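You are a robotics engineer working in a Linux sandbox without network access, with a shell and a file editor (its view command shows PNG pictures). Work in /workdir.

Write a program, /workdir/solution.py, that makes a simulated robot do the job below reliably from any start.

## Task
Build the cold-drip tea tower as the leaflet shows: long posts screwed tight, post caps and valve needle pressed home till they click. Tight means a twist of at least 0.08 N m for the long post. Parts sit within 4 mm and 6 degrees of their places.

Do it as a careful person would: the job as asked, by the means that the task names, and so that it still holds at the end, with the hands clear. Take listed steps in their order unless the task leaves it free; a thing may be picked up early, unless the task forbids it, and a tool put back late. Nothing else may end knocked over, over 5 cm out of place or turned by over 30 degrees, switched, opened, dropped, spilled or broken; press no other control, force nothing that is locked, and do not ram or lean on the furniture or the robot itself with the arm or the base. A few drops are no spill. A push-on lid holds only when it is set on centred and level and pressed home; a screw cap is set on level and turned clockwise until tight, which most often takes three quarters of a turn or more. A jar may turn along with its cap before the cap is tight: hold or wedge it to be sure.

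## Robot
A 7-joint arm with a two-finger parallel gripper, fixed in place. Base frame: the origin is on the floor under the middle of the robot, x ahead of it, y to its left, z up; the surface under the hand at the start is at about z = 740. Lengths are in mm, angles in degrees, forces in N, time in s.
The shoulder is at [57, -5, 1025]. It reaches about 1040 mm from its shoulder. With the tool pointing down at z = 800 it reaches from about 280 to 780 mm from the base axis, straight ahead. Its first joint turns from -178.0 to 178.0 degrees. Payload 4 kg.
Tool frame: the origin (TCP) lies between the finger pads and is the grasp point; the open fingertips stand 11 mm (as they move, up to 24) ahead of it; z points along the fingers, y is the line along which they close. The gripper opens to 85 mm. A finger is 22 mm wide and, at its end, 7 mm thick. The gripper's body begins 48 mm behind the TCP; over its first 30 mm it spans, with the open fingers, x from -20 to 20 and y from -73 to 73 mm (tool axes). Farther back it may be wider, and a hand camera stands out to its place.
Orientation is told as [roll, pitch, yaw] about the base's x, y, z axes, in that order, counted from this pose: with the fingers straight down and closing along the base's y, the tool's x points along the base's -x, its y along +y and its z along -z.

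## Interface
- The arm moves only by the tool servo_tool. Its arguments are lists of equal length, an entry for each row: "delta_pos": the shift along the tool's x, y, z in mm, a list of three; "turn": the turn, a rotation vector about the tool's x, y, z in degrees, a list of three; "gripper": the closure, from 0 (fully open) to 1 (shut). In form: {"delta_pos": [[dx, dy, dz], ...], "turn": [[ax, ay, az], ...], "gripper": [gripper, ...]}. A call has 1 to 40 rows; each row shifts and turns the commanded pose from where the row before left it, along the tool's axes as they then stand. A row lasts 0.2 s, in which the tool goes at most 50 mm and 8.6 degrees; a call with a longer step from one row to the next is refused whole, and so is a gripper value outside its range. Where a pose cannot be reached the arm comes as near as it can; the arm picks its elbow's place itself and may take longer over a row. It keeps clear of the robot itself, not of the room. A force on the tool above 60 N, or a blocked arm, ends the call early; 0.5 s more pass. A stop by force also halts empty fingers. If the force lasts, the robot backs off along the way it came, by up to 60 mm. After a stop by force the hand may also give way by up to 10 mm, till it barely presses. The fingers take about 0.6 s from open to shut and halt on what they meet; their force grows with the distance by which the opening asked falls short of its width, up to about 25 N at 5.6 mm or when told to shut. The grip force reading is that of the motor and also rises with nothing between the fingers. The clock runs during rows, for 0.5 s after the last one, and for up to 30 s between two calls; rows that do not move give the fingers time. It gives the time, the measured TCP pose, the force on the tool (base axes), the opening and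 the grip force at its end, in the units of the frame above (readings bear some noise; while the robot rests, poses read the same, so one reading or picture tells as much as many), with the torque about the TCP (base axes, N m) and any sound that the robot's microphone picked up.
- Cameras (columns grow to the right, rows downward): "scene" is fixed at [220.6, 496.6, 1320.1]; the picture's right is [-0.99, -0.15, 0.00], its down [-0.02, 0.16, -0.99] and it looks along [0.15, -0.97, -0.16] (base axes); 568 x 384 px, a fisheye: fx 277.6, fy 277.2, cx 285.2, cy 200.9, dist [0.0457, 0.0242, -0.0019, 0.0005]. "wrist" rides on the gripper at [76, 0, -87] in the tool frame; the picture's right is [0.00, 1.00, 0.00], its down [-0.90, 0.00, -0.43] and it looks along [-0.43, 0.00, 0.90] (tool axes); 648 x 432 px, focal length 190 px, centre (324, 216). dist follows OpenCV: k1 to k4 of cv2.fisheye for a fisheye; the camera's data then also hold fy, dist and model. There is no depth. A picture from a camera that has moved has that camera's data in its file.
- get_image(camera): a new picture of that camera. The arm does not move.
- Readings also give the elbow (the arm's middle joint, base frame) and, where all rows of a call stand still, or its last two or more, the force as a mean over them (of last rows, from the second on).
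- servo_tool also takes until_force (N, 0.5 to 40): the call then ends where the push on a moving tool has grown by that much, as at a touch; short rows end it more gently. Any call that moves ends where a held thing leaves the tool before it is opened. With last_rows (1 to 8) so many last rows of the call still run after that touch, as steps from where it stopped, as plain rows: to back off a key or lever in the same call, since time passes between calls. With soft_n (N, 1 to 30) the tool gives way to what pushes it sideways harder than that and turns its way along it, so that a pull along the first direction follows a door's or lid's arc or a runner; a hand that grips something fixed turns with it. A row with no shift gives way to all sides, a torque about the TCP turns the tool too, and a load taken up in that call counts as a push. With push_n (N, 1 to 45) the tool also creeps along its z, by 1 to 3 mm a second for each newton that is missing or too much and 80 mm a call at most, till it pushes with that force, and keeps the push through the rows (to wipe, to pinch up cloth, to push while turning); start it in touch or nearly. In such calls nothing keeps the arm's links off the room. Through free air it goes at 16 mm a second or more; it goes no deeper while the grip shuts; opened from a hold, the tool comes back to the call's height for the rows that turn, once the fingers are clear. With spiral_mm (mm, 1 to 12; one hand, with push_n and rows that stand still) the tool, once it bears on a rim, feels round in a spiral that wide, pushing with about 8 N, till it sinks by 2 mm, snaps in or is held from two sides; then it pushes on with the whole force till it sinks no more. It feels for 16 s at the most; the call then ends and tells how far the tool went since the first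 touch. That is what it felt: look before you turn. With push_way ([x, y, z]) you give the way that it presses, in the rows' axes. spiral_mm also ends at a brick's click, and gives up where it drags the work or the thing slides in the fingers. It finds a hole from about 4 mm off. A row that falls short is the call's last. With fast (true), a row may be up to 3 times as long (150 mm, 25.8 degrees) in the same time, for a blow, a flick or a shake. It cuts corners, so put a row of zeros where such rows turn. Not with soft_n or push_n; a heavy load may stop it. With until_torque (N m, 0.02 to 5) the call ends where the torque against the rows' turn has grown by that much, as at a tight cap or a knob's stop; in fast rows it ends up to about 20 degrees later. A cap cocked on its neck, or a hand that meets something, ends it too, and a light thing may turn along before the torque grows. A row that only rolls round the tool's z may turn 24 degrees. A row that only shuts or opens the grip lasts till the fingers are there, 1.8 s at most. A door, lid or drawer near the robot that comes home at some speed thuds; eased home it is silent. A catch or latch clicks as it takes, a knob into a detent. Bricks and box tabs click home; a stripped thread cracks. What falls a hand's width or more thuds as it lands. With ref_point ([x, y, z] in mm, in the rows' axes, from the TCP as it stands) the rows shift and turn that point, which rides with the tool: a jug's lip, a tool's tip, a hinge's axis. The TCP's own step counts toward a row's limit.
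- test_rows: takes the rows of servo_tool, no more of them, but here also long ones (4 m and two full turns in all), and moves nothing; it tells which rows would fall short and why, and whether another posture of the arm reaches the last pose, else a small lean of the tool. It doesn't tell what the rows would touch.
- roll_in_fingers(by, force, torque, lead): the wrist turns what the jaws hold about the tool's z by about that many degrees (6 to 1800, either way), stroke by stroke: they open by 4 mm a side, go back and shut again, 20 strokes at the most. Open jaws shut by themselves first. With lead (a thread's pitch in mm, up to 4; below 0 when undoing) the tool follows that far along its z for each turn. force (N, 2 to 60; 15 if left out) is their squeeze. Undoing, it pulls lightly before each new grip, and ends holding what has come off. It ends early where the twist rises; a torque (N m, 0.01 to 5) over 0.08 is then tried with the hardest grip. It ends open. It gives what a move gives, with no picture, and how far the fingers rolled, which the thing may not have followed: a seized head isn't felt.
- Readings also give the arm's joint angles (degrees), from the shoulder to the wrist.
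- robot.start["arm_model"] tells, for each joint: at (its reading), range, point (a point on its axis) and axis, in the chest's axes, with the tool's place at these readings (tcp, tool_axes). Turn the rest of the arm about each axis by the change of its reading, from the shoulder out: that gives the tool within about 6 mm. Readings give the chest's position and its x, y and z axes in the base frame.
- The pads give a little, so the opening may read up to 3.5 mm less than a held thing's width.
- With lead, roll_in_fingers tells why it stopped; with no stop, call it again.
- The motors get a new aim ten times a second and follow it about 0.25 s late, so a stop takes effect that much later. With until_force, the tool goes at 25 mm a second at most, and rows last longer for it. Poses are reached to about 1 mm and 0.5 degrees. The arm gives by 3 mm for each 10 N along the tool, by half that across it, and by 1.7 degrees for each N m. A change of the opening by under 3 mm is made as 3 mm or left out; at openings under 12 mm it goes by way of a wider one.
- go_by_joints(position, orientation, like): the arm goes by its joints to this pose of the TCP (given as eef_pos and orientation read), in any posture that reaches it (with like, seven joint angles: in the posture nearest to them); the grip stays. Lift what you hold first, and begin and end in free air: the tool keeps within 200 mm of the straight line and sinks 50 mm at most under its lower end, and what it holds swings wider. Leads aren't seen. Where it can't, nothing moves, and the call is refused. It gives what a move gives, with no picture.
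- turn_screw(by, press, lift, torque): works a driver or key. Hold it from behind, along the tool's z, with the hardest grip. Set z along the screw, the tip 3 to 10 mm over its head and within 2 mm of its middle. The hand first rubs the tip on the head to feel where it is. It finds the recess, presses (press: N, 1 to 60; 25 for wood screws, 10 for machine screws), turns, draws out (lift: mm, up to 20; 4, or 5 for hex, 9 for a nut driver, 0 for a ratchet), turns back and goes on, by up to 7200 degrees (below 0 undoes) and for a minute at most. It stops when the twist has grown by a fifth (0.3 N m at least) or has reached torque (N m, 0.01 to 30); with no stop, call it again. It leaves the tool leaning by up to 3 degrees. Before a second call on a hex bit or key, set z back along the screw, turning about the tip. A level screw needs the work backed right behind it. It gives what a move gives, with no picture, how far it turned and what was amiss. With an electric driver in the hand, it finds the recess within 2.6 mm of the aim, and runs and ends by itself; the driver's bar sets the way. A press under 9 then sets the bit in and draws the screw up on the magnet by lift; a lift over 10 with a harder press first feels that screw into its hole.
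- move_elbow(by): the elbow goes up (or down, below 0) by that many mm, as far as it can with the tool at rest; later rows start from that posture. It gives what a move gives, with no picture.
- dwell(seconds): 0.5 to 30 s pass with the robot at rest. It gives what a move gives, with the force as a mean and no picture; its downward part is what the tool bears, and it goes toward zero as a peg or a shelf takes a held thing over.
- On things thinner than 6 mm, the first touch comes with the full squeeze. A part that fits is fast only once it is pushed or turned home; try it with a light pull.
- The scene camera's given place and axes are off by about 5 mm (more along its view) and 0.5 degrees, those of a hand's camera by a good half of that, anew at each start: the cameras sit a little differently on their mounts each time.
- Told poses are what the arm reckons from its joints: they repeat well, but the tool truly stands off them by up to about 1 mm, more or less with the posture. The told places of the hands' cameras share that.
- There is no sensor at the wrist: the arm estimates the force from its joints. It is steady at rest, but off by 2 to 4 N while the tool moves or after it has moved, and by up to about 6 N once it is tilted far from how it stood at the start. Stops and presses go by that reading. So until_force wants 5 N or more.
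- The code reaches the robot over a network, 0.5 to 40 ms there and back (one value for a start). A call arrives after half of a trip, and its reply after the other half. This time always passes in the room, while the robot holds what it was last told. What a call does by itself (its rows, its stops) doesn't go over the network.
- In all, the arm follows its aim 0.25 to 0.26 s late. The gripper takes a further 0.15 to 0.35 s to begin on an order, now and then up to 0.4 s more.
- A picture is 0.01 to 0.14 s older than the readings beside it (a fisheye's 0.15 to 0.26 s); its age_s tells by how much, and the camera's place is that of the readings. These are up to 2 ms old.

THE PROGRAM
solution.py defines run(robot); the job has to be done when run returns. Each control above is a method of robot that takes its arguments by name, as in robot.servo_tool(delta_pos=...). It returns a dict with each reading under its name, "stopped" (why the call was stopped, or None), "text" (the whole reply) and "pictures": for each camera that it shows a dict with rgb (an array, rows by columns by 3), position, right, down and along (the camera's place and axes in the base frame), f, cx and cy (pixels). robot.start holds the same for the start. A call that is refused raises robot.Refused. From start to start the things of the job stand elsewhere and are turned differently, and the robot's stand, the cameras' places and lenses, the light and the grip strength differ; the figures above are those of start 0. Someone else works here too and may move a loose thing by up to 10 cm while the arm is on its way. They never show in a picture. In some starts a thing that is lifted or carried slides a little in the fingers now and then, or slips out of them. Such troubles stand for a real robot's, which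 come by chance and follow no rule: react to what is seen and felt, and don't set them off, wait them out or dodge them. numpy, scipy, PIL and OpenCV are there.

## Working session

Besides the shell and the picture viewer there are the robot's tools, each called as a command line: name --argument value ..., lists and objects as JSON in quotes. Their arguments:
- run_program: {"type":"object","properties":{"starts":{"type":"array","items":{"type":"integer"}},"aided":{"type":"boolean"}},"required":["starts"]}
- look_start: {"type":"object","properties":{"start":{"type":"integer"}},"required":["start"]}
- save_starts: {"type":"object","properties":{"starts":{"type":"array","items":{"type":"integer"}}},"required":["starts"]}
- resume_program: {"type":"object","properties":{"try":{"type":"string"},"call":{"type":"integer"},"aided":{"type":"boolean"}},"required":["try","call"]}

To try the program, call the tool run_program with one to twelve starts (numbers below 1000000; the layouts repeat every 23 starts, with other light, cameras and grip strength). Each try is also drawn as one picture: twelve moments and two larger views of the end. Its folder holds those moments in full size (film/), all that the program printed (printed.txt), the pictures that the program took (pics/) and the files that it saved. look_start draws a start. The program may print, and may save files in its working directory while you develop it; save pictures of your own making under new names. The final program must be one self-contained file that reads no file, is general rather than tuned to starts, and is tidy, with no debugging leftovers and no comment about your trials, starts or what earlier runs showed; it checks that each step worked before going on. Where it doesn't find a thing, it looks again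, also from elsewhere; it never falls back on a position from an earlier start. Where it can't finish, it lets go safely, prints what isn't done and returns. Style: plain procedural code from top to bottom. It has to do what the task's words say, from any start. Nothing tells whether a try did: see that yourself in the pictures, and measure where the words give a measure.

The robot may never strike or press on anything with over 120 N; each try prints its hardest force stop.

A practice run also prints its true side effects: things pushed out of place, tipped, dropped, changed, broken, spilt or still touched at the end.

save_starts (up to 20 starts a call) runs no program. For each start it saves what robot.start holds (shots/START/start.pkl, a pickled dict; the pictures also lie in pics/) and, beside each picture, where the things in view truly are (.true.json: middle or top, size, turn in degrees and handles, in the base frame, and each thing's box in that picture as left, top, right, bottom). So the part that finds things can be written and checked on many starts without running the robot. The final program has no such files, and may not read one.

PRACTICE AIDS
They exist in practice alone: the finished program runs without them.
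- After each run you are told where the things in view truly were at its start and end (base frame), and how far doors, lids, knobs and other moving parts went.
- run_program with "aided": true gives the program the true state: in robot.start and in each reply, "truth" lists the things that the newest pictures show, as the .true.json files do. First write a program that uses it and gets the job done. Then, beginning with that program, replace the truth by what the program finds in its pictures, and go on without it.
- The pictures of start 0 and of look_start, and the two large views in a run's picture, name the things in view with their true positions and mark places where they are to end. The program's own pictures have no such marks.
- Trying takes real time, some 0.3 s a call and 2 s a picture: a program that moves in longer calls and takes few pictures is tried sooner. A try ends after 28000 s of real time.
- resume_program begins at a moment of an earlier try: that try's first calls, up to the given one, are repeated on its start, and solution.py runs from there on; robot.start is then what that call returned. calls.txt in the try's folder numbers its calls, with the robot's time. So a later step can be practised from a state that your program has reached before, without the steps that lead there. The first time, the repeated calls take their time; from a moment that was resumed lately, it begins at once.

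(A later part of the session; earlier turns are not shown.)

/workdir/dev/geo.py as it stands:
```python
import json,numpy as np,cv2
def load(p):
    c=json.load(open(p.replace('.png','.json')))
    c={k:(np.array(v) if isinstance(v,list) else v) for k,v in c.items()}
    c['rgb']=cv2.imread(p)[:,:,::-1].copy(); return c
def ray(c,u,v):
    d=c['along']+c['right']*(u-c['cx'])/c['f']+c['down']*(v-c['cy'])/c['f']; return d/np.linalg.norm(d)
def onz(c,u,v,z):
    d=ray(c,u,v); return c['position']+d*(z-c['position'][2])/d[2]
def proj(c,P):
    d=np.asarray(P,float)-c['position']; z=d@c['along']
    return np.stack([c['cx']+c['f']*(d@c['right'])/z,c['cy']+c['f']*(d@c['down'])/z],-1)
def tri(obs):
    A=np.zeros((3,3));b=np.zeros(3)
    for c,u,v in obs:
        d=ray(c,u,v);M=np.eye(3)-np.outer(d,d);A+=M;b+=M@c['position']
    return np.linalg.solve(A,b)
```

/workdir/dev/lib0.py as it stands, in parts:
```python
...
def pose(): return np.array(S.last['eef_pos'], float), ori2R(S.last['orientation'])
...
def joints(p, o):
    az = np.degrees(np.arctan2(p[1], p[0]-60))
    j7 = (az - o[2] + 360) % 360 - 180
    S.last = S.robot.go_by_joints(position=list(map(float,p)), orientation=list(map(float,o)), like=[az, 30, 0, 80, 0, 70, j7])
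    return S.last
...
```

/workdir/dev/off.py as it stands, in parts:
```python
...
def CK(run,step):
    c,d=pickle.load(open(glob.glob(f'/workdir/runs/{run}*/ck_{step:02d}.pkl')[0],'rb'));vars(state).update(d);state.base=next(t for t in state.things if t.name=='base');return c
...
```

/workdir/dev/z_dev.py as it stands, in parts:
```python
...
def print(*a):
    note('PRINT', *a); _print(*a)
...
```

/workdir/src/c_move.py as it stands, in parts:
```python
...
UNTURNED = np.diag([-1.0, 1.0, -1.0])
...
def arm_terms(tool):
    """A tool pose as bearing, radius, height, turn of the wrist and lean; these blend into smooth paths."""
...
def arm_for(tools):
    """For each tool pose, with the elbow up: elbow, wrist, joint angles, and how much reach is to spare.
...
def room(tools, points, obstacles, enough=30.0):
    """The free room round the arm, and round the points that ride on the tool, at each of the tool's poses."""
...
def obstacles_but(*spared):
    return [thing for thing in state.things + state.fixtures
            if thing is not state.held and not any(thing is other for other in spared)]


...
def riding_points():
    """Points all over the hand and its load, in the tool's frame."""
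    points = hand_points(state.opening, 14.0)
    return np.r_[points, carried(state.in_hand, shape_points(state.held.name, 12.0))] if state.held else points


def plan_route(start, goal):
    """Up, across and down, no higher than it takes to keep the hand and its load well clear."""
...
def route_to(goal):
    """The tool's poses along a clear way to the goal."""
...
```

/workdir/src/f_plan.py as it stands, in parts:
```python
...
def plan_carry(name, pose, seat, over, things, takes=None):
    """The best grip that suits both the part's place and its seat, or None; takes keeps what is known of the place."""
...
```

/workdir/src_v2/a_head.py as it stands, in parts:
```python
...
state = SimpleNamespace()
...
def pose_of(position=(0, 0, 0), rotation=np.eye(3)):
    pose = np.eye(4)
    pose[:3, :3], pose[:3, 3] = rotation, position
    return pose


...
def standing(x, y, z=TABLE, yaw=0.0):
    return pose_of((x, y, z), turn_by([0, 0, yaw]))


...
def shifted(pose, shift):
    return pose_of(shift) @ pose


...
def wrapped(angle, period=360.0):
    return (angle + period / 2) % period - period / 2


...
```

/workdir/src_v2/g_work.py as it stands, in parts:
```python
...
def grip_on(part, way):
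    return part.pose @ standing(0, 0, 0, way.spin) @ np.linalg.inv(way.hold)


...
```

```bash
cd /workdir; cat src/c_move.py
```

```text
# ---------------------------------------------------------------- room for the arm

SHOULDER = np.array([60.0, 0.0, 1024.8])
UPPER_ARM, FOREARM, HAND = 420.8, 314.3, 309.5
DOWN = np.diag([1.0, -1.0, -1.0])
UNTURNED = np.diag([-1.0, 1.0, -1.0])
CORNERS = np.array([(x, y, z) for x in (-1, 1) for y in (-1, 1) for z in (-1, 1)])
MOUNT = pose_of([76.35, 0, -86.0], np.array([[0, 1, 0], [-0.9026, 0, -0.4305], [-0.4305, 0, 0.9026]]).T)


class Trouble(Exception):
    """A step did not go as planned."""


def bearing(point):
    return np.degrees(np.arctan2(point[1], point[0] - SHOULDER[0]))


def facing(point, turn=0.0, tilt=0.0):
    """The tool's axes over a point: turn 0 has the camera on the far side, tilt leans the fingers toward it."""
    return turn_by([0, 0, bearing(point) + turn]) @ DOWN @ turn_by([0, tilt, 0])


def arm_terms(tool):
    """A tool pose as bearing, radius, height, turn of the wrist and lean; these blend into smooth paths."""
    point = tool[:3, 3]
    rotation = turn_by([0, 0, -bearing(point)]) @ tool[:3, :3] @ DOWN
    lean = lean_to(rotation[:, 2])
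    turn = yaw_of(turn_by(-lean) @ rotation)
    return np.r_[bearing(point), np.linalg.norm((point - SHOULDER)[:2]), point[2], turn, lean[:2]]


def tools_from(terms):
    terms = np.atleast_2d(terms)
    about = turn_by(terms[:, :1] * UP)
    tools = np.tile(np.eye(4), (len(terms), 1, 1))
    tools[:, :3, :3] = about @ turn_by(np.c_[terms[:, 4:], 0 * terms[:, 0]]) @ turn_by(terms[:, 3:4] * UP) @ DOWN
    tools[:, :3, 3] = about[:, :, 0] * terms[:, 1:2] + [SHOULDER[0], 0, 0] + terms[:, 2:3] * UP
    return tools


def arm_for(tools):
    """For each tool pose, with the elbow up: elbow, wrist, joint angles, and how much reach is to spare.

    Reach counts as used up also where the wrist gets nearly straight, since the arm then loses its sideways aim.
    """
    wrist = tools[:, :3, 3] - HAND * tools[:, :3, 2]
    x, y, z = (wrist - SHOULDER).T
    far = np.linalg.norm(wrist - SHOULDER, axis=1)
    lifted = np.arccos(np.clip((UPPER_ARM ** 2 - FOREARM ** 2 + far ** 2) / (2 * far * UPPER_ARM), -1, 1))
    upper = np.arctan2(np.hypot(x, y), z) - lifted
    bend = np.arccos(np.clip((far ** 2 - UPPER_ARM ** 2 - FOREARM ** 2) / (2 * UPPER_ARM * FOREARM), -1, 1))
    forearm = Rotation.from_euler('ZY', np.c_[np.arctan2(y, x), upper + bend]).as_matrix()
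    hand = forearm.transpose(0, 2, 1) @ tools[:, :3, :3]
    joints = np.degrees(np.c_[np.arctan2(y, x), upper, 0 * x, bend, -np.arctan2(hand[:, 1, 2], hand[:, 0, 2]),
                              np.arccos(np.clip(hand[:, 2, 2], -1, 1)), np.arctan2(hand[:, 2, 1], hand[:, 2, 0])])
    straight = np.minimum(joints[:, 5] - 15, np.hypot(joints[:, 1], joints[:, 5]) - 30)
    spare = np.min([far - 255, 724 - far, 3 * (112 - joints[:, 5]), 3 * straight, 120 - abs(joints[:, 4]),
                    4 * (joints[:, 1] + 2)], axis=0)
    return SimpleNamespace(elbow=wrist - FOREARM * forearm[:, :, 2], wrist=wrist, joints=joints, spare=spare)


def box_points(low, high, gap):
    edges = [np.linspace(a, b, int((b - a) / gap) + 2) for a, b in zip(low, high)]
    grid = np.stack(np.meshgrid(*edges), -1).reshape(-1, 3)
    return grid[(np.isclose(grid, low) | np.isclose(grid, high)).any(1)]


@cache
def shape_points(name, gap=8.0):
    points = []
    for piece in SHAPES[name]:
        for z in np.linspace(piece.z0, piece.z1, int((piece.z1 - piece.z0) / gap) + 2 if piece.r0 else 0):
            radius = np.interp(z, [piece.z0, piece.z1], [piece.r0, piece.r1])
            angle = np.linspace(0, 2 * np.pi, int(2 * np.pi * radius / gap) + 6, endpoint=False)
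            points.append(np.c_[piece.at + radius * np.c_[np.cos(angle), np.sin(angle)], z + 0 * angle])
    return np.concatenate(points)


@cache
def hand_points(opening, gap=9.0):
    """Points all over the hand and its camera, in the tool's frame."""
    boxes = list(gripper_boxes(opening)) + [((57, -17, -120), (102, 17, -79)), ((30, -9, -128), (70, 9, -97)),
                                            ((-61, -19, -122), (-28, 19, -79)), ((30, -47, -172), (85, 47, -140))]
    return np.concatenate([box_points(low, high, gap if high[2] > -85 else 1.6 * gap) for low, high in boxes])


def distance_to_shape(shape, points):
    x, y, z = np.moveaxis(points, -1, 0)
    nearest = np.full(z.shape, np.inf)
    for piece in shape:
        if piece.r0:
            radius = np.hypot(x - piece.at[0], y - piece.at[1])
            side = radius - np.interp(z, [piece.z0, piece.z1], [piece.r0, piece.r1])
            side = np.maximum(side, piece.bore - radius) if piece.bore else side
            height = np.maximum(piece.z0 - z, z - piece.z1)
            outside = np.hypot(np.maximum(side, 0), np.maximum(height, 0))
            nearest = np.minimum(nearest, outside + np.minimum(np.maximum(side, height), 0))
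    return nearest


def distance_to(thing, points):
    local = (points - thing.pose[:3, 3]) @ thing.pose[:3, :3]
    if thing.name not in SHAPES:
        beyond = abs(local) - thing.half_size
        return np.linalg.norm(np.maximum(beyond, 0), axis=-1) + np.minimum(beyond.max(-1), 0)
    return distance_to_shape(SHAPES[thing.name], local)


def bounds_of(thing):
    points = carried(thing.pose, shape_points(thing.name) if thing.name in SHAPES else CORNERS * thing.half_size)
    return points.min(0), points.max(0)


def room(tools, points, obstacles, enough=30.0):
    """The free room round the arm, and round the points that ride on the tool, at each of the tool's poses."""
    arm = arm_for(tools)
    flange = tools[:, :3, 3] - 170 * tools[:, :3, 2]
    ends = np.stack([np.tile(SHOULDER, (len(tools), 1)), arm.elbow, arm.wrist, flange], 1)
    along = np.linspace(0, 1, 12)[:, None]
    clouds = [((1 - along) * ends[:, k, None] + along * ends[:, k + 1, None], thickness)
              for k, thickness in enumerate((65, 60, 47))]
    clouds.append((points @ tools[:, :3, :3].transpose(0, 2, 1) + tools[:, None, :3, 3], 0))
    bounds = np.array([bounds_of(thing) for thing in obstacles]).reshape(-1, 2, 3)
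    free = np.full(len(tools), enough)
    for cloud, thickness in clouds:
        axes = np.ascontiguousarray(cloud.reshape(-1, 3).T)
        lows, highs = bounds[:, 0] - enough - thickness, bounds[:, 1] + enough + thickness
        for k in np.flatnonzero(((lows < axes.max(1)) & (highs > axes.min(1))).all(1)):
            near = np.flatnonzero(((axes > lows[k, :, None]) & (axes < highs[k, :, None])).all(0))
            np.minimum.at(free, near // cloud.shape[1], distance_to(obstacles[k], axes[:, near].T) - thickness)
    return free


def missing():
    counts = {name: count - sum(thing.name == name for thing in state.things) for name, count in KIT.items()}
    return {name: count for name, count in counts.items() if count > 0}


def safe_height():
    """The height over which the hand clears all loose parts, also a missing one that stands on something."""
    return TABLE + max([112] + [height_of(name) + 35 for name in missing()])


def obstacles_but(*spared):
    return [thing for thing in state.things + state.fixtures
            if thing is not state.held and not any(thing is other for other in spared)]


def blend(first, last, step=25.0):
    """Tool poses on the way between two sets of arm terms, about a step apart."""
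    change = abs(last - first)
    length = max(np.linalg.norm([np.radians(change[0]) * max(first[1], last[1]), *change[1:3]]),
                 5.6 * (abs(last[0] + last[3] - first[0] - first[3]) + np.linalg.norm(change[4:])))
    return tools_from(np.linspace(first, last, int(length / step) + 2)[1:])


def raised(terms, height):
    """The terms at another height, drawn in or pushed out as far as the reach asks."""
    options = np.tile(terms, (61, 1))
    options[:, 1] += np.r_[0, np.outer(np.arange(5, 155, 5), [-1, 1]).ravel()]
    options[:, 2] = height
    return options[np.argmax(arm_for(tools_from(options)).spare > 0)]


def riding_points():
    """Points all over the hand and its load, in the tool's frame."""
    points = hand_points(state.opening, 14.0)
    return np.r_[points, carried(state.in_hand, shape_points(state.held.name, 12.0))] if state.held else points


def plan_route(start, goal):
    """Up, across and down, no higher than it takes to keep the hand and its load well clear."""
    points, obstacles = riding_points(), obstacles_but() + state.maybe_there
    ends = room(tools_from([start, goal]), points, obstacles)
    if ends[1] < 2: note('  tight goal', ends)  # dev
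    if ends[1] < -3:
        raise Trouble('something stands where the hand should go')
    least_spare = min(-8, arm_for(tools_from(start)).spare[0] - 3)

    def clear(first, last, wanted):
        tools = blend(first, last)
        return arm_for(tools).spare.min() > least_spare and room(tools, points, obstacles).min() >= wanted

    def high(terms):
        return carried(tools_from(terms)[0], points)[:, 2].min() > safe_height() - 4

    def straight_up(terms, wanted):
        stops = [terms]
        for height in np.arange(terms[2] + 30, 1280, 30):
            higher = raised(terms, height)
            if not clear(stops[-1], higher, wanted):
                break
            stops.append(higher)
        return stops

    def aslant(terms, wanted):
        random = np.random.default_rng(0)
        options = terms + random.uniform([-16, -150, 30, 0, 0, 0], [16, 150, 280, 0, 0, 0], (80, 6))
        options[:, 4:] *= random.uniform(0, 1, (80, 1))
        good = (option for option in options if high(option) and clear(terms, option, wanted))
        return list(itertools.islice(good, 6))

    for wanted, straight in ((25, True), (12, True), (12, False), (4, True), (4, False)):
        stops = []
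        for terms, free in zip((start, goal), ends):
            least = min(wanted, free - 1.5)
            above = straight_up(terms, least)[int(free < wanted):] + ([] if straight else aslant(terms, least))
            stops.append(list(filter(high, above)))
        pairs = [(a, b) for a in stops[0] for b in stops[1]
                 if abs(a[2] - b[2]) <= 15 or a is stops[0][0] or b is stops[1][0] or not straight]
        for first, last in sorted(pairs, key=lambda pair: pair[0][2] + pair[1][2])[:150]:
            if clear(first, last, wanted):
                return [start, first, last, goal]
    raise Trouble('there is no clear way for the arm')


# ---------------------------------------------------------------- moving

def take(reply):
    state.reply = reply
    rotation = Rotation.from_euler('xyz', reply['orientation'], degrees=True).as_matrix() @ UNTURNED
    state.tool = pose_of(reply['eef_pos'], rotation)
    state.opening = reply['gripper_width']
    state.fast |= any('heard' in line and 'snap' in line for line in reply['text'].splitlines())
    heard(reply)  # dev
    return reply


def held_pose():
    return state.tool @ state.in_hand


def release():
    part = state.held
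    part.pose, state.held = held_pose(), None
    set_opening(max(GRIPS[part.name][1] + 8, state.opening + 6))
    return part


def forget(thing):
    """Marks a thing as missing; the search for it will begin where it was last."""
    state.things = [other for other in state.things if other is not thing]
    state.last_seen = thing.pose


def check_hold(width):
    """Checks that the fingers still hold the part at the width that they had; a post may have slid down to its pin.

    After a slip the fingers open, since the part may have come to stand between them.
    """
    part = state.held
    if 'left the tool' in (state.reply['stopped'] or '') or state.opening < 3:
        forget(release())
        raise Trouble(f'the {part.name} slipped out of the fingers')
    if state.opening < width - 4:
        tips = carried(np.linalg.inv(state.in_hand), finger_reach(width) * UP)[2]
        slides = [piece.z0 + 2 - tips for piece in SHAPES[part.name]
                  if piece.z0 > tips and 2 * piece.r0 < state.opening + 3]
        state.in_hand = state.in_hand @ pose_of(-min(slides, default=0) * UP)
        note('NOTE slid to', state.opening)


def follow(tools, settle=0, **guard):
    """Takes the tool through the poses, one row each. Tells whether it got to the end without a stop."""
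    tools = np.array([state.tool, *tools] + [tools[-1]] * settle)
    steps = np.linalg.inv(tools[:-1]) @ tools[1:]
    for first in range(0, len(steps), 40):
        rows, width = steps[first:first + 40], state.opening
        reply = take(state.robot.servo_tool(delta_pos=rows[:, :3, 3].tolist(), turn=turn_of(rows[:, :3, :3]).tolist(),
                                            gripper=[state.closure] * len(rows), **guard))
        if state.held:
            check_hold(width)
        if reply['stopped']:
            return False
    return True


def line_to(goal, step):
    shift, turn = goal[:3, 3] - state.tool[:3, 3], turn_of(goal[:3, :3] @ state.tool[:3, :3].T)
    count = int(max(np.linalg.norm(shift) / step, np.linalg.norm(turn) / min(8, step))) + 1
    return [pose_of(state.tool[:3, 3] + part * shift, turn_by(part * turn) @ state.tool[:3, :3])
            for part in np.linspace(0, 1, count + 1)[1:]]


def follow_far(tools, **guard):
    """Follows a long way. The elbow is put up where it strays so far that it comes low or a joint might swing over."""
    nearly_straight = arm_for(np.array(tools)).joints[:, 5].min() < 33
    rows = 5 if nearly_straight else 7 if min(lean_of(tool) for tool in tools) < 150 else len(tools)
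    for first in range(0, len(tools), rows):
        if not follow(tools[first:first + rows], settle=1, **guard):
            return False
        aside = arm_for(state.tool[None]).elbow[0] - state.reply['elbow']
        joints = state.reply['joint angles']
        allowed = 40 if joints[5] < 26 else 100 if state.reply['elbow'][2] < 1230 or abs(joints[2]) > 45 else np.inf
        if np.linalg.norm(aside) > allowed:
            take(state.robot.move_elbow(by=aside[2] + 10))
            note('  elbow', aside, arm_for(state.tool[None]).elbow[0] - state.reply['elbow'], joints, state.reply['joint angles'])
    return True


def go_through(tools):
    """Moves through free air; once the arm has bumped into something, it feels its way for the rest of the step."""
    if not follow_far(tools, **({'until_force': 15} if state.bumped else {})):
        state.bumped = True
        raise Trouble('the arm was stopped: ' + state.reply['stopped'])
    if np.linalg.norm((state.tool - tools[-1])[:3, 3]) > 20:
        raise Trouble('the arm fell short of its goal')


def move(goal, step=20.0):
    go_through(line_to(goal, step))


def move_by(shift, step=20.0):
    move(shifted(state.tool, shift), step)


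def feel_to(goal, force=6.0, step=1.5):
    """Moves slowly toward the goal till the tool meets something. Tells whether it did."""
    return not follow(line_to(goal, step), until_force=force)


def go_by_joints(tool, like=None):
    """Goes to the pose in a posture like the given one, or else in the posture that all plans assume."""
    orientation = Rotation.from_matrix(tool[:3, :3] @ UNTURNED).as_euler('xyz', degrees=True)
    like = like or arm_for(tool[None]).joints[0].tolist()
    take(state.robot.go_by_joints(position=tool[:3, 3].tolist(), orientation=orientation.tolist(), like=like))
    if state.held:
        check_hold(state.opening)


def route_to(goal):
    """The tool's poses along a clear way to the goal."""
    start = arm_terms(state.tool)
    last_joint = state.reply['joint angles'][6]
    start[3] = last_joint + wrapped(start[3] - last_joint)
    stops = plan_route(start, arm_terms(goal))
    return [tool for first, last in zip(stops, stops[1:]) if first is not last
            for tool in blend(first, last, 30.0 if state.held else 44.0)]


def untwist_arm():
    """Brings back a shoulder or wrist that has swung over to its other side.

    High up, with the upper arm upright and the hand almost in line with the forearm, both turn round in little room.
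    """
    note('UNTWIST', state.reply['joint angles'])
    drawn_in, ahead = tools_from([[bearing(state.tool[:3, 3]), 400, 1200, 0, 0, 0], [0, 400, 1200, 0, 0, 0]])
    bent_down, bent_up = tools_from([[0, 620, 1240, 0, 0, -63], [0, 645, 1400, 0, 0, -95]])
    follow(route_to(drawn_in)[:40])
    try:
        for tool in (drawn_in, bent_down):
            go_by_joints(tool, state.reply['joint angles'])
        tool, bend = (bent_down, 15) if state.reply['joint angles'][5] > 0 else (bent_up, -15)
        go_by_joints(tool, [0, 5, 0, 96, 0, bend, 0])
    except state.robot.Refused as refusal:
        print('Trouble:', refusal)
    move(ahead)


def travel(goal, opening=None):
    """Goes to the goal by a clear way, and there sets the fingers' opening if asked; for a tight place, beforehand."""
    if state.reply['joint angles'][1] < -8 or state.reply['joint angles'][5] < 0:
        untwist_arm()
    if opening is not None and opening < state.opening and room(goal[None], riding_points(), obstacles_but())[0] < 3:
        set_opening(opening)
    go_through(route_to(goal))
    if opening is not None:
        set_opening(opening)


def set_opening(opening):
    state.closure = float(np.clip(1 - opening / 85, 0, 1))
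    follow([state.tool])


def look():
    """A picture from the wrist; the camera's place also tells the tool's more finely than the readings do."""
    view = view_of(state.robot.get_image(camera='wrist')['pictures']['wrist'], None, state.opening)
    view.tool = state.tool = view.told @ np.linalg.inv(MOUNT)
    return view


def box(name, pose, half_size):
    return SimpleNamespace(name=name, pose=pose, half_size=np.array(half_size, float))


def begin_step(done):
    """A step's part is fast once it has clicked or been screwed down."""
    state.done, state.setbacks, state.fast, state.bumped = done, 0, False, False


def begin(robot):
    state.robot, state.mount, state.closure = robot, np.zeros(7), 0.0
    state.things, state.first_views, state.maybe_there, state.held = [], [], [], None
    begin_step(0)
    state.fixtures = [box('table', pose_of([600, 0, TABLE - 50]), [2000, 2000, 50])]
    take(robot.start)


def straighten_arm():
    """Brings the arm into the posture that all plans assume: elbow up and last joint in the middle of its range."""
    move_by([0, 0, max(1050 - state.tool[2, 3], 0)])
    take(state.robot.move_elbow(by=300))
    go_by_joints(tools_from(raised(arm_terms(state.tool) * [1, 1, 1, 0, 0, 0], 1050))[0])
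```

```bash
cd /workdir; grep -n -E "^\[?8(3[0-9]|4[0-9])" runs/077_start257/moves.txt | cut -c1-260; sed -n 830,845p runs/077_start257/calls.txt | cut -c1-200; cat src/f_plan.py
```

```text
643:830 servo_tool 6 1702.3 [283.1, -12.3, 869.6] [0.1, 0.0, 79.7] J [-1.2, 7.0, 2.5, 139.8, -0.5, 33.2, -96.2] E [112.2, -6.1, 1442.1] F [-2.6, -0.9, -0.8] 85.1 None []
644:831 servo_tool 6 1704.1 [288.9, -9.3, 871.2] [-0.3, -0.1, 117.6] J [-5.3, 7.3, -2.6, 139.0, 0.2, 33.5, -59.8] E [112.9, -10.0, 1442.2] F [-3.9, -3.5, 0.6] 85.1 None []
645:832 servo_tool 3 1705.2 [289.7, -9.8, 870.1] [-0.1, 0.2, 132.3] J [-6.7, 7.8, -4.5, 138.8, 1.3, 33.2, -46.5] E [116.0, -12.1, 1441.9] F [-2.1, -1.6, -0.8] 85.1 None []
646:834 servo_tool 20 1709.8 [287.8, 35.1, 870.5] [-0.2, 0.2, -126.1] J [0.9, 8.0, -7.9, 138.5, 1.5, 33.6, 44.0] E [117.2, -4.8, 1442.0] F [0.2, -0.7, -1.9] 85.1 None []
647:836 servo_tool 13 1713.1 [274.3, 37.9, 869.9] [0.0, 0.1, -35.1] J [-11.4, 7.5, -23.0, 140.0, 5.2, 33.3, 129.1] E [110.1, -16.0, 1442.1] F [-2.8, -1.1, -1.0] 85.1 None []
648:838 servo_tool 1 1722.2 [274.4, 37.9, 869.9] [0.0, 0.1, -35.1] J [-11.3, 7.5, -23.0, 139.9, 5.2, 33.3, 129.0] E [110.1, -16.0, 1442.1] F [-3.1, -1.0, -1.3] 37.8 None []
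649:839 servo_tool 13 1725.1 [381.2, 31.0, 978.6] [3.0, -21.4, -54.3] J [-4.7, 2.3, -30.1, 122.7, 28.0, 51.6, 84.1] E [73.1, -7.1, 1445.0] F [-1.8, -0.9, 1.1] 39.0 stopped in row 12: the force on the tool passed its limit at 60 N (the readings are from after t
650:840 servo_tool 9 1738.0 [354.3, 19.6, 877.4] [-0.4, -19.9, -53.6] J [2.1, 14.5, -26.0, 135.0, 45.2, 38.2, 61.3] E [161.9, -1.8, 1433.1] F [-1.3, -4.2, 0.3] 36.8 None []
651:841 servo_tool 1 1738.8 [354.4, 19.6, 877.7] [-0.3, -20.0, -53.7] J [2.1, 14.4, -26.0, 135.0, 45.2, 38.2, 61.3] E [161.9, -1.8, 1433.1] F [-1.3, -4.0, 0.4] 36.8 None []
652:843 servo_tool 2 1740.0 [353.8, 19.6, 869.5] [-0.3, -20.0, -54.2] J [3.2, 15.8, -25.1, 135.8, 47.5, 37.1, 58.0] E [172.2, -0.1, 1430.0] F [-1.1, -1.2, -1.4] 36.8 None []
653:844 servo_tool 6 1741.7 [354.7, 20.0, 844.3] [-0.3, -20.0, -54.2] J [6.7, 20.2, -21.7, 137.6, 55.7, 33.5, 48.8] E [203.1, 11.0, 1420.1] F [-3.2, 0.2, -0.2] 36.8 None []
654:845 servo_tool 6 1743.4 [354.6, 19.9, 819.8] [-0.2, -20.0, -53.7] J [10.3, 24.5, -17.7, 139.6, 65.6, 29.9, 38.4] E [231.1, 25.0, 1407.9] F [-2.4, -1.7, -1.3] 36.8 None []
655:846 servo_tool 6 1745.2 [355.2, 20.2, 795.0] [-0.2, -20.0, -54.2] J [13.9, 29.5, -13.7, 140.7, 76.2, 27.2, 26.3] E [261.0, 44.1, 1392.0] F [-2.1, -3.5, -0.2] 36.8 None []
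656:847 servo_tool 6 1746.9 [355.3, 19.9, 769.7] [0.5, -19.8, -54.0] J [15.4, 34.6, -11.3, 142.3, 92.4, 25.7, 10.1] E [291.0, 57.9, 1372.0] F [-3.4, -1.7, -0.8] 36.8 None []
657:848 move_elbow 0 1747.7 [355.4, 20.0, 769.9] [0.6, -19.9, -54.0] J [15.4, 34.5, -11.3, 142.3, 92.4, 25.7, 10.1] E [289.8, 58.0, 1372.1] F [-3.3, -1.7, -0.8] 36.8 None []
830 1702.3 s servo_tool
831 1704.1 s servo_tool
832 1705.2 s servo_tool
833 1705.2 s get_image
834 1709.8 s servo_tool
835 1709.9 s get_image
836 1713.1 s servo_tool
837 1713.1 s get_image
838 1722.2 s servo_tool
839 1725.1 s servo_tool
840 1738.0 s servo_tool
841 1738.8 s servo_tool
842 1738.8 s get_image
843 1740.0 s servo_tool
844 1741.7 s servo_tool
845 1743.4 s servo_tool


# ---------------------------------------------------------------- choosing a grip

# How high over its foot the fingertips take a part, and how wide it is there.
GRIPS = {'long post': (99.5, 16), 'short post': (36, 16), 'needle': (95, 8), 'cap': (3, 19), 'carafe': (64, 48),
         'leaf glass': (56.5, 59.4), 'water glass': (62, 59.4), 'funnel': (3, 54), 'spreader': (8.8, 57),
         'lid': (7.5, 60), 'filter': (59.5, 8), 'ice grid': (52, 15), 'ring': (2.5, 54)}
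RING_WALL = 50.7
MOST_LEAN = 73.0
# The wrist's preferred turn changes with each setback in a step, so that a new attempt comes from another side.
LIKED_TURNS = (0, 0, 70, -70, 35, -35, 105, -105)


def hold_of(name, tilt, lowest=None, bite=np.inf):
    """The part's pose in the tool's frame when the fingers take it at a tilt to its axis.

    The fingertips come down to the lowest height over its foot and go past its axis by no more than the bite.
    """
    slant = min(abs(tilt), 180 - abs(tilt))
    sine, cosine = np.sin(np.radians(slant)), np.cos(np.radians(slant))
    past = min(min(0.25 * slant, 7) * cosine + 5 * (slant >= 70), bite - 11 * cosine)
    tips = [np.sign(tilt) * past, 0, (GRIPS[name][0] if lowest is None else lowest) + 11 * sine]
    return np.linalg.inv(pose_of(tips, DOWN @ turn_by([0, tilt, 0])) @ pose_of(-finger_reach(GRIPS[name][1]) * UP))


@cache
def holds_of(name, fallen):
    """The ways to hold a part, each with its tilt and with a cost that tells how poor a grip it is.

    A ring is taken by its wall between two holes. A fallen part may be taken anywhere along its width.
    """
    if name == 'ring':
        return [(hold_of(name, tilt) @ standing(0, 0, 0, side) @ standing(0, RING_WALL, 0, aside),
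                 0, 0.5 * abs(tilt) + 0.1 * abs(aside))
                for tilt in (0, 12, -12) for aside in (0, 30, -30) for side in (0, 180)]
    if not fallen:
        return [(hold_of(name, tilt), abs(tilt), 0) for tilt in (0, 10, -10, 20, -20, 32, -32, 45, -45, 56, -56)]
    width, reach = GRIPS[name][1], finger_reach(GRIPS[name][1])
    band = np.concatenate([np.arange(piece.z0, piece.z1, 0.5) for piece in SHAPES[name]
                           if abs(piece.r0 + piece.r1 - width) < 0.8])
    holds = []
    for tilt in (0, 15, 30, 45, 56, 66, 78, 90, 104, 114, 124, 135, 150, 165, 180):
        top = height_of(name) - 2 - 22 * np.sin(np.radians(tilt))
        for lowest in (GRIPS[name][0], *np.arange(top, band[0] - 10, -max(6, len(band) / 10))):
            for bite, side in itertools.product({np.inf, width / 2 - 1.5 if width < 20 else np.inf}, (1, -1)):
                hold = hold_of(name, side * tilt, lowest, bite)
                x, _, z = carried(hold, np.outer(band, UP)).T
                touched = band[(abs(x) < 11) & (z < reach) & (z > reach - 38)]
                if len(touched) >= 9 and (tilt <= 90 or lowest != GRIPS[name][0]):
                    lever = abs(touched.mean() - shape_points(name)[:, 2].mean())
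                    holds.append((hold, tilt, max(0, 10 - len(touched) / 2) + 0.08 * lever))
    return holds


def rough_holds(pose):
    """A cap is about as high as wide, so it can be shifted in any grip round its middle."""
    middle = middle_of('cap', pose)
    tools = [pose_of(middle, facing(middle, turn, tilt)) @ pose_of([aside, 0, 7 - 0.15 * abs(tilt) - finger_reach(19)])
             for turn in range(-135, 136, 15)
             for tilt, aside in ((0, 0), (0, 4), (0, -4), (15, 0), (-15, 0), (30, 0), (-30, 0))]
    holds = [np.linalg.inv(tool) @ pose for tool in tools]
    return [(hold, 180 - lean_of(hold), 6) for hold in holds]


def best_stance(name, pose, hold, opening, rise, things, ample=20.0, margin=0.5):
    """The turn about the part's axis at which the hand has most room and reach, all the way up by the rise.

    Gives a merit, which is about 20 with ample room and minus infinity where no turn will do, and the turn.
    The fingers close about level; after setbacks the hand may roll further round a lying part, as long as
    the lower finger gets past it on the way down.
    """
    spins = np.arange(0, 360, 120 if name == 'ring' else 5)
    tools = np.array([pose @ standing(0, 0, 0, spin) @ np.linalg.inv(hold) for spin in spins])
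    turns = arm_for(tools).joints[:, 6]
    leans, rolls = np.array([180 - lean_of(tool) for tool in tools]), abs(tools[:, 2, 1])
    possible = (abs(turns) <= 150 - 0.2 * leans) & (leans < MOST_LEAN)
    merit = np.where(possible & (rolls < np.interp(state.setbacks, [1, 3], [0.3, 0.65])), 20.0, -np.inf)
    points, closed = hand_points(opening), hand_points(GRIPS[name][1])
    itself = SimpleNamespace(name=name, pose=pose)
    for lift in (5, 10, 15):
        rolled = np.flatnonzero((merit > 0) & (rolls > 0.3))
        if len(rolled):
            merit[rolled[room(pose_of(lift * UP) @ tools[rolled], points, [itself], 1.0) <= margin]] = -np.inf
    bearers = [thing for thing in things if distance_to(thing, carried(pose, shape_points(name))).min() < 1.5]
    others = [thing for thing in things if not any(thing is bearer for bearer in bearers)]
    for lift in np.linspace(0, rise, 5):
        left = np.flatnonzero(merit > -np.inf)
        if not len(left):
            return -np.inf, 0
        lifted = pose_of([0, 0, lift]) @ tools[left]
        spare, free = arm_for(lifted).spare, room(lifted, points, others, ample)
        close = bearers + [itself] if lift > 0 or margin > 0 else bearers
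        fits = (spare > 0) & (free > margin + 2) & (room(lifted, points, close, 1.0) > margin)
        if lift == 0:
            fits &= room(lifted, closed, bearers, 1.0) > margin
        merit[left] = np.where(fits, np.minimum(merit[left], np.minimum(20 * free / ample, 11 + 0.4 * spare)), -np.inf)
    merit -= 0.025 * abs(turns - LIKED_TURNS[state.setbacks]) + 60 * rolls
    return merit.max(), spins[merit.argmax()]


def top_of(name, pose):
    return carried(pose, shape_points(name))[:, 2].max()


def rise_over(name, pose, hold):
    """How far the hand must go up from its grip for the fingertips to stand well over the part and its neighbours."""
    tips = carried(pose, np.linalg.inv(hold)[:3, 3])[2] - 26
    return max(top_of(name, pose) + 15, safe_height()) - tips


def plan_take(name, pose, hold, things):
    best = SimpleNamespace(merit=-np.inf)
    for play, cost, enough in ((18, 0, 99), (9, 4, 12), (4.5, 9, -99)):
        if best.merit < enough:
            opening, rise = min(85, GRIPS[name][1] + play), rise_over(name, pose, hold)
            merit, spin = best_stance(name, pose, hold, opening, rise, things)
            if merit - cost > best.merit:
                best = SimpleNamespace(merit=merit - cost, hold=hold, spin=spin, opening=opening, rise=rise)
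    return best


def plan_leave(name, pose, hold, over, things, margin=0.5):
    rise = max(over, rise_over(name, pose, hold))
    return best_stance(name, pose, hold, GRIPS[name][1] + 8, rise, things, 8.0, margin)


def plan_carry(name, pose, seat, over, things, takes=None):
    """The best grip that suits both the part's place and its seat, or None; takes keeps what is known of the place."""
    best, takes = SimpleNamespace(merit=-np.inf), {} if takes is None else takes
    holds = holds_of(name, lean_of(pose) > 15)
    if name == 'cap' and abs(lean_of(seat) - lean_of(pose)) < 12 < lean_of(pose):
        holds = holds + rough_holds(pose)
    leans = [max(abs(tilt - lean_of(pose)), abs(tilt - lean_of(seat))) for _, tilt, _ in holds]
    for cost, k in sorted((0.45 * lean + holds[k][2], k) for k, lean in enumerate(leans) if lean < MOST_LEAN):
        if best.merit > 16 - cost:
            break
        if k not in takes:
            takes[k] = plan_take(name, pose, holds[k][0], things)
        if takes[k].merit - cost > best.merit:
            free = min(takes[k].merit, plan_leave(name, seat, holds[k][0], over, things)[0])
            if free - cost > best.merit:
                best = SimpleNamespace(**{**vars(takes[k]), 'room': free, 'merit': free - cost})
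    return best if best.merit > -np.inf else None
```

```bash
cd /workdir; cat dev/off.py; cat dev/build.py; ls dev
```

```text
# offline helpers
import sys,glob,json,os,pickle
sys.path.insert(0,'/workdir/dev')
import geo
for f in sorted(glob.glob('/workdir/src/[a-y]_*.py')): exec(compile(open(f).read(),f,'exec'),globals())
note=lambda *a:print(*a)
heard=lambda r:0
np.set_printoptions(precision=2,suppress=True,linewidth=170)
state.mount=np.zeros(7);state.first_views=[];state.maybe_there=[];state.setbacks=0
MOUNT=pose_of([76.35,0,-86.0],np.array([[0,1,0],[-.9026,0,-.4305],[-.4305,0,.9026]]).T)
def V(path,opening=85):
    c=geo.load(path);v=view_of(c,None,opening);v.tool=v.told@np.linalg.inv(MOUNT);v.path=path;return v
def pics(run): return sorted(glob.glob(f'/workdir/runs/{run}/pics/*wrist.png'))
def overlay(v,parts,sc=4,pad=12,covers=(),box=None):
    O=[outline(v,n,p,covers) for n,p in parts];Q=[project(v,o[0]) for o in O]
    A=np.concatenate(Q+[np.zeros((0,2))])
    if box is not None: lo,hi=np.array(box[:2]),np.array(box[2:])
    elif len(A): lo=np.maximum(A.min(0)-pad,0).astype(int);hi=np.minimum(A.max(0)+pad,[648,432]).astype(int)
    else: lo,hi=np.array([0,0]),np.array([648,432])
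    im=v.image[lo[1]:hi[1],lo[0]:hi[0],::-1];im=np.clip(255*(im/np.percentile(im,99.5))**.8,0,255).astype(np.uint8)
    if sc>20: sc=sc/max(im.shape[:2])
    im=cv2.resize(im,None,fx=sc,fy=sc,interpolation=cv2.INTER_CUBIC)
    for (P,N,_),q in zip(O,Q):
        if not len(P): continue
        d,w=nearest_edges(v,P,N,1)
        for p,dd,ww in zip(q,d,w): cv2.circle(im,tuple(np.round(((p-lo+.5)*sc-.5)*16).astype(int)),14,(0,255,0) if ww>.3 and abs(dd)<.7 else (0,0,255),-1,cv2.LINE_AA,4)
    return im
def sheet(ims,out,cols=4):
    rows=[]
    for k in range(0,len(ims),cols):
        r=ims[k:k+cols];h=max(i.shape[0] for i in r);rows.append(np.hstack([np.pad(i,((0,h-i.shape[0]+3),(0,3),(0,0))) for i in r]))
    w=max(r.shape[1] for r in rows);cv2.imwrite(out,np.vstack([np.pad(r,((0,0),(0,w-r.shape[1]),(0,0))) for r in rows]))
def P6(p): return np.r_[p[:3,3],turn_of(p[:3,:3])]
def AX(p): return np.r_[p[:3,3],np.degrees(p[:2,2])]
def dims(views,name,pose,covers=(),wins=(2,1.5,1,1),free=np.array([3,3,0,0,0,1])):
    """per-rim dz, dr; poses: one pose, or a list with one for each view"""
    shape=SHAPES[name];out={}
    poses=pose if isinstance(pose,list) else [fit(views,name,pose,free,covers=covers)[0]]*len(views)
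    for v,pose in zip(views,poses):
        P,N,_=outline(v,name,pose,covers,spacing=1.0)
        if not len(P): continue
        L=carried(np.linalg.inv(pose),P);d,w=nearest_edges(v,P,N,wins[0]);J=pixel_rates(v,P,N,pose)
        for i in range(len(P)):
            key=None
            for s in shape:
                o=L[i,:2]-s.at;r=np.linalg.norm(o)
                for z,rr in ((s.z0,s.r0),(s.z1,s.r1),(s.z0,s.bore),(s.z1,s.bore)):
                    if rr and abs(r-rr)<1e-3 and abs(L[i,2]-z)<1e-3: key=('rim',z,rr);oo=o/r
                if key is None and s.r0 and s.z0<L[i,2]<s.z1 and abs(r-np.interp(L[i,2],[s.z0,s.z1],[s.r0,s.r1]))<1e-3: key=('limb',s.z0,s.r0);oo=o/r
            out.setdefault(key,[]).append([J[i,2],J[i,:2]@oo,d[i],w[i]])
    print(name,P6(poses[0]))
    for k in sorted(out):
        a=np.array(out[k]);x=np.zeros(2)
        for it in range(8):
            W=a[:,3]/(1+((a[:,2]-a[:,:2]@x)/.35)**2);H=(a[:,:2].T*W)@a[:,:2]+np.eye(2)*.3
            x=np.linalg.solve(H,(a[:,:2].T*W)@a[:,2])
        print('  ',k,'n',len(a),'good %.2f'%W.mean(),'z %.2f r %.2f'%(k[1]+x[0],k[2]+x[1]),'sd',np.sqrt(np.diag(np.linalg.inv(H)))*.7)
    return poses[0]
NAMES={'tower base':'base','shelf ring':'ring','glass carafe':'carafe','carafe funnel':'funnel','short leaf glass':'leaf glass','tall water glass':'water glass','stemmed leaf filter':'filter','drip spreader':'spreader','ice grid':'ice grid','wooden lid':'lid','post cap':'cap','long post':'long post','short post':'short post','glass holder':'holder'}
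def truth_of(run):
    t=pickle.load(open(f'/workdir/runs/{run}/truth.pkl','rb'))+json.load(open(f'/workdir/shots/{int(run.split("start")[1])%23}/pics/000_wrist.true.json'))['things']+json.load(open(f'/workdir/shots/{int(run.split("start")[1])%23}/pics/000_scene.true.json'))['things']
    out=[]
    for x in t:
        n=NAMES.get(x['name'])
        if n and not any(o.name==n and np.linalg.norm(o.c-x['centre'])<5 for o in out):
            out.append(SimpleNamespace(name=n,c=np.array(x['centre']),tilt=x['tilt'],yaw=x['yaw'],pose=standing(*x['centre'][:2],x['foot_top_z'][0],x['yaw'])))
    return out
SURVEYS=[os.path.basename(r) for r in sorted(glob.glob('/workdir/runs/014_*')) if os.path.exists(r+'/truth.pkl')]
def CK(run,step):
    c,d=pickle.load(open(glob.glob(f'/workdir/runs/{run}*/ck_{step:02d}.pkl')[0],'rb'));vars(state).update(d);state.base=next(t for t in state.things if t.name=='base');return c
def PV(run,call,opening=85):
    f=[p for p in sorted(glob.glob(f'/workdir/runs/{run}*/pics/*wrist.png')) if int(os.path.basename(p).split('_')[0])>=call]
    return V(min(f,key=lambda p:int(os.path.basename(p).split('_')[0])),opening)
def TR(run,call,name=None):
    T=pickle.load(open(glob.glob(f'/workdir/runs/{run}*/truth.pkl')[0],'rb'));t=min(T,key=lambda a:abs(a[0]-call))[1]
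    return [(x['name'],x['centre'],x['tilt'],x['yaw'],x['foot_top_z']) for x in t if name is None or name in x['name']]
def raw(v,box,sc=4):
    im=v.image[box[1]:box[3],box[0]:box[2],::-1];im=np.clip(255*(im/np.percentile(im,99.5))**.7,0,255).astype(np.uint8)
    return cv2.resize(im,None,fx=sc,fy=sc,interpolation=cv2.INTER_CUBIC)
def PV(run,call,opening=85):
    d=glob.glob(f'/workdir/runs/{run}*')[0]
    calls=[int(l.split()[0]) for l in open(d+'/calls.txt') if 'get_image' in l]
    f=sorted(glob.glob(d+'/pics/*wrist.png'),key=lambda p:int(os.path.basename(p).split('_')[0]))
    n=min(len(f)-1,len(calls));f=f[-n:];calls=calls[-n:]
    return V(f[int(np.argmin(abs(np.array(calls)-call)))],opening)
import re
def calls(run,step):
    f=glob.glob(f'/workdir/runs/{run}*')[0];t=open(f+'/log.txt' if os.path.exists(f+'/log.txt') else f+'/printed.txt').read()
    t=t.split(f'STEP {step} ')[1].split('STEP')[0];out={}
    for c,k in re.findall(r'\[(\d+)\] +(\w+)',t): out.setdefault(k,[]).append(int(c))
    w=re.findall(r'way \[([^\]]*)\].*open ([\d.]+) tilt ([\d.]+)',t)[-1]
    return out,np.array(w[0].split(),float),float(w[1]),float(w[2])
def PV(run,call,opening=85):
    d=glob.glob(f'/workdir/runs/{run}*')[0]
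    calls=[int(l.split()[0]) for l in open(d+'/calls.txt') if 'get_image' in l]
    f=sorted([p for p in glob.glob(d+'/pics/*.png') if not os.path.basename(p).startswith('000')],key=lambda p:int(os.path.basename(p).split('_')[0]))
    n=min(len(f),len(calls));f=f[-n:];calls=calls[-n:]
    return V(f[int(np.argmin(abs(np.array(calls)-call)))],opening)
def DROPS(prefix='027'):
    out=[]
    for d in sorted(glob.glob(f'/workdir/runs/{prefix}*/drops.pkl')):
        run=d.split('/')[-2];L,mount,hue,area=pickle.load(open(d,'rb'))
        files=sorted(glob.glob(f'/workdir/runs/{run}/pics/*wrist.png'));P=np.array([json.load(open(f[:-4]+'.json'))['position'] for f in files])
        for x in L:
            x['files']=[files[np.linalg.norm(P-t[0][:3,3],axis=1).argmin()] for t in x['views']]
            x.update(run=run,mount=mount,hue=hue,area=area);out.append(SimpleNamespace(**x))
    return out
def USE(d):
    state.mount,state.table_hue,state.area,state.things,state.fixtures,state.held=d.mount,d.hue,d.area,list(d.things),[f for f in d.fixtures],None
    state.base=next(t for t in state.things if t.name=='base')
    return [V(f) for f in d.files]
# build.py [dev|final] [run step]
import sys,glob,pickle,zlib,base64,re
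src=''.join(open(f).read() for f in sorted(glob.glob('/workdir/src/*.py')))
if sys.argv[1]=='dev':
    dev=open('/workdir/dev/z_dev.py').read()
    if len(sys.argv)>2:
        b=open(glob.glob(f'/workdir/runs/{sys.argv[2]}*/ck_{int(sys.argv[3]):02d}.pkl')[0],'rb').read()
        dev=dev.replace('RESUME = None','RESUME = %r'%base64.b64encode(zlib.compress(b)).decode());print('resume at call',pickle.loads(b)[0])
    import os
    if os.environ.get('DROP'): dev=dev.replace('DROP_STEPS = 0.0, 0, None','DROP_STEPS = '+os.environ['DROP'])
    if os.environ.get('EXTRA'): dev=dev.replace('pass  # EXTRA',os.environ['EXTRA'])
    src+=dev+os.environ.get('TAIL','')+'\n'
else:
    src=src.replace("    if not restore():  # dev\n            straighten_arm()\n            survey()","    straighten_arm()\n        survey()")
    src=''.join(l for l in src.splitlines(True) if not l.rstrip().endswith('# dev') and not l.lstrip().startswith('note('))
compile(src,'solution.py','exec')
open('/workdir/solution.py','w').write(src)
J.py
L.py
M.py
build.py
cache_014_start23.pkl
cache_014_start24.pkl
cache_014_start26.pkl
cache_014_start27.pkl
cache_014_start28.pkl
cache_014_start31.pkl
cache_014_start32.pkl
cache_014_start33.pkl
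cache_014_start34.pkl
cache_014_start39.pkl
cache_014_start41.pkl
crop.py
e.py
e1.py
ends.py
exp.py
fall.py
geo.py
grid233.pkl
hand.py
held.py
k2.npy
kin.py
leaf.py
lib0.py
lint.py
m1.py
m2.py
m3.py
mc_a.pkl
mc_b.pkl
mc_c.pkl
mc_d.pkl
meas.py
mkheld.py
mont.py
o1.py
o2.py
off.py
p1.py
p2.py
plan.py
q.py
q2.py
s1.py
s2.py
s3.py
s4.py
s5.py
s6.py
sub.py
t1.py
t2.py
t3.py
top.py
tr.py
visits.py
x_needle.py
z1.py
z2.py
z3.py
z4.py
z5.py
z6.py
z_dev.py
```

```bash
cd /workdir; cat dev/z_dev.py; cat > dev/z7.py <<'E'
exec(open('/workdir/dev/off.py').read())
CK('077_start257',13)
cap=min([t for t in state.things if t.name=='cap'],key=lambda t:np.linalg.norm(t.pose[:2,3]-[326,19]))
cap.pose=standing(357.04,17.18,740)
state.held=None
state.opening=37.8
state.tool=pose_of([274.4,37.9,869.9],Rotation.from_euler('xyz',[0,.1,-35.1],degrees=True).as_matrix()@UNTURNED)
state.reply={'joint angles':[-11.3,7.5,-23.0,139.9,5.2,33.3,129.0]}
way=plan_carry('cap',cap.pose,standing(474,244,740),20,obstacles_but(cap))
goal=shifted(grip_on(cap,way),[0,0,way.rise])
print(arm_terms(state.tool),arm_terms(goal))
start=arm_terms(state.tool);start[3]=129+wrapped(start[3]-129)
print(np.array(plan_route(start,arm_terms(goal))))
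R=np.array(route_to(goal))
fr=room(R,riding_points(),obstacles_but())
for t,f in zip(R,fr): print(t[:3,3],arm_terms(t)[3:],round(f,1),arm_for(t[None]).joints[0])
E
python dev/z7.py
```

```text
import pickle, base64, zlib, time
np.set_printoptions(precision=2, suppress=True, linewidth=200)
DOWN4 = pose_of(rotation=DOWN)
CALLS = [0]
RESUME = None
def P6(p): return np.r_[p[:3,3],turn_of(p[:3,:3])]
def AX(p): return np.r_[p[:3,3],np.degrees(p[:2,2])]
def note(*a):
    with open('log.txt', 'a') as f: _print('[%d]' % CALLS[0], *[round(float(x), 2) if isinstance(x, (float, np.floating)) else x for x in a], file=f)
_print = print
def print(*a):
    note('PRINT', *a); _print(*a)
def heard(reply):
    if reply is getattr(state, 'last_heard', None): return
    state.last_heard = reply
    for l in reply.get('text', '').split('\n'):
        if 'sound' in l or 'heard' in l or 'click' in l or 'thud' in l: note('    SOUND', l[:200])
    if reply.get('stopped') and 'as much as was asked' not in reply['stopped']: note('    STOP', reply['stopped'][:200])
class Counting:
    def __init__(s, r): s.r = r; s.start = r.start; s.Refused = r.Refused
    def __getattr__(s, n):
        f = getattr(s.r, n)
        def g(**k):
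            CALLS[0] += 1
            forced = n == 'servo_tool' and sabotage(k)
            q = f(**k)
            if forced: q = dict(q, stopped='FORCED: the held thing left the tool')
            if n != 'get_image':
                with open('moves.txt', 'a') as m: _print(CALLS[0], n, len(k.get('turn', ())), q['time_s'], q['eef_pos'], q['orientation'], 'J', q['joint angles'], 'E', q['elbow'], 'F', q['wrist_force'], q['gripper_width'], q['stopped'],
                                                         [l for l in q['text'].split('\n') if 'short' in l or 'reach' in l], file=m)
            if 'truth' in q: TRUTH.append((CALLS[0], q['truth']))
            return q
        return g
TRUTH = []
DROP_RATE, DROP_SALT, DROP_STEPS = 0.0, 0, None
SAB = dict(step=-1, wait=None, count=0)
LOW = dict(step=-1)
def sabotage_low(k):
    import sys
    f = sys._getframe(); names = []
    while f: names.append(f.f_code.co_name); f = f.f_back
    if not state.held or 'set_in' not in names or 'lower' not in names: return False
    if LOW['step'] != state.done:
        rng = np.random.default_rng([int(state.base.pose[0, 3] // 7), state.done, DROP_SALT])
        LOW.update(step=state.done, count=0, rng=rng, wait=rng.integers(3, 6) if rng.random() < -DROP_RATE and (DROP_STEPS is None or state.done in DROP_STEPS) else None)
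    LOW['count'] += 1
    if LOW['wait'] is None or LOW['count'] < LOW['wait']: return False
    LOW['wait'] = None
    row = LOW['rng'].integers(0, max(1, len(k['gripper']) // 2))
    for key in ('delta_pos', 'turn'): k[key] = k[key][:row] + [[0, 0, 0]] * 4
    k['gripper'] = [1.0 if i < row else max(0, 1 - (GRIPS[state.held.name][1] + 5) / 85) for i in range(len(k['turn']))]
    k.pop('until_force', None)
    return True
def sabotage(k):
    if DROP_RATE < 0: return sabotage_low(k)
    if not state.held or state.closure < 1 or 'until_force' in k: SAB['count'] = 0; return False
    if SAB['step'] != state.done:
        rng = np.random.default_rng([int(state.base.pose[0, 3] // 7), state.done, DROP_SALT])
        armed = rng.random() < DROP_RATE and (DROP_STEPS is None or state.done in DROP_STEPS)
        SAB.update(step=state.done, wait=(2 if rng.random() < .92 else 3) if armed else None, rng=rng)
    SAB['count'] += 1
    n = len(k['gripper'])
    if SAB['wait'] is None or SAB['count'] < SAB['wait'] or n < 4: return False
    row = min(n - 2, SAB['rng'].integers(2, 6)) if SAB['wait'] == 2 else SAB['rng'].integers(1, max(2, n - 4))
    SAB['wait'] = None
    for key in ('delta_pos', 'turn'): k[key] = k[key][:row + 2] + [[0, 0, 0]] * 2
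    k['gripper'] = [1.0 if i < row - 1 else max(0, 1 - (GRIPS[state.held.name][1] + 6) / 85) for i in range(len(k['turn']))]
    return True
RECORDS = []
def record(guess, views):
    RECORDS.append(dict(name=guess.name, at=pose_of(middle_of(guess.name, guess.pose)), guess=guess, views=[(v.told, v.told_f, v.centre, v.opening) for v in views], call=CALLS[0],
                        things=pickle.loads(pickle.dumps(state.things)), fixtures=list(state.fixtures), truth=[]))
    pickle.dump((RECORDS, state.mount, state.table_hue, state.area), open('drops.pkl', 'wb'))
    note('  guess', guess.name, middle_of(guess.name, guess.pose).round(), round(lean_of(guess.pose)), guess.likeness)
def checkpoint():
    d = {k: v for k, v in vars(state).items() if k not in ('robot', 'reply', 'options', 'last_heard', 'tool', 'opening', 'first_views')}
    pickle.dump((CALLS[0], d), open('ck_%02d.pkl' % state.done, 'wb'))
def restore():
    if RESUME is None: return False
    CALLS[0], d = pickle.loads(zlib.decompress(base64.b64decode(RESUME)))
    vars(state).update(d)
    pass  # EXTRA
    return True
_run = run
def run(robot):
    t = time.process_time()
    try: _run(Counting(robot))
    finally:
        if TRUTH: pickle.dump(TRUTH, open('truth.pkl', 'wb'))
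        print('END done', state.done, 'cpu %.0f' % (time.process_time() - t), 'time', state.reply['time_s'], 'MB', __import__('resource').getrusage(0).ru_maxrss // 1024)
[ 10.02 217.72 869.9  134.88   0.07   0.07] [  3.92 295.62 878.   121.08 -17.13 -10.33]
[[  10.02  217.72  869.9   134.88    0.07    0.07]
 [  10.02  217.72  899.9   134.88    0.07    0.07]
 [   3.92  335.62 1088.    121.08  -17.13  -10.33]
 [   3.92  295.62  878.    121.08  -17.13  -10.33]]
[274.4  37.9 899.9] [134.88   0.07   0.07] 30.0 [  9.92   1.44   0.   137.24  -0.11  41.39 135.06]
[294.45  37.16 931.25] [132.58  -2.8   -1.66] 30.0 [ 12.79  -1.24   0.   132.01   3.91  47.82 126.2 ]
[314.53  35.72 962.6 ] [130.28  -5.66  -3.39] 30.0 [ 15.27  -2.77   0.   126.62   7.51  53.73 118.68]
[334.63  33.58 993.95] [127.98  -8.53  -5.13] 30.0 [ 17.4   -3.41   0.   121.1   10.85  59.23 112.24]
[ 354.72   30.73 1025.3 ] [125.68 -11.4   -6.86] 27.2 [ 19.18  -3.34   0.   115.46  14.05  64.42 106.75]
[ 374.8    27.18 1056.65] [123.38 -14.26  -8.59] 30.0 [ 20.64  -2.71   0.   109.72  17.17  69.33 102.09]
[ 394.84   22.93 1088.  ] [121.08 -17.13 -10.33] 30.0 [ 21.8   -1.62   0.   103.86  20.27  74.01  98.21]
[ 386.85   22.38 1046.  ] [121.08 -17.13 -10.33] 26.4 [ 22.29  -0.99   0.   111.22  21.3   66.7   94.73]
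[ 378.87   21.83 1004.  ] [121.08 -17.13 -10.33] -3.1 [ 22.81   0.58   0.   118.08  22.94  59.06  90.68]
[370.89  21.29 962.  ] [121.08 -17.13 -10.33] -3.6 [ 23.35   3.23   0.   124.44  25.52  51.02  85.66]
[362.91  20.74 920.  ] [121.08 -17.13 -10.33] 5.2 [ 23.93   7.15   0.   130.29  29.75  42.56  78.93]
[354.93  20.2  878.  ] [121.08 -17.13 -10.33] 2.8 [ 24.53  12.52   0.   135.55  37.13  33.86  68.96]
```

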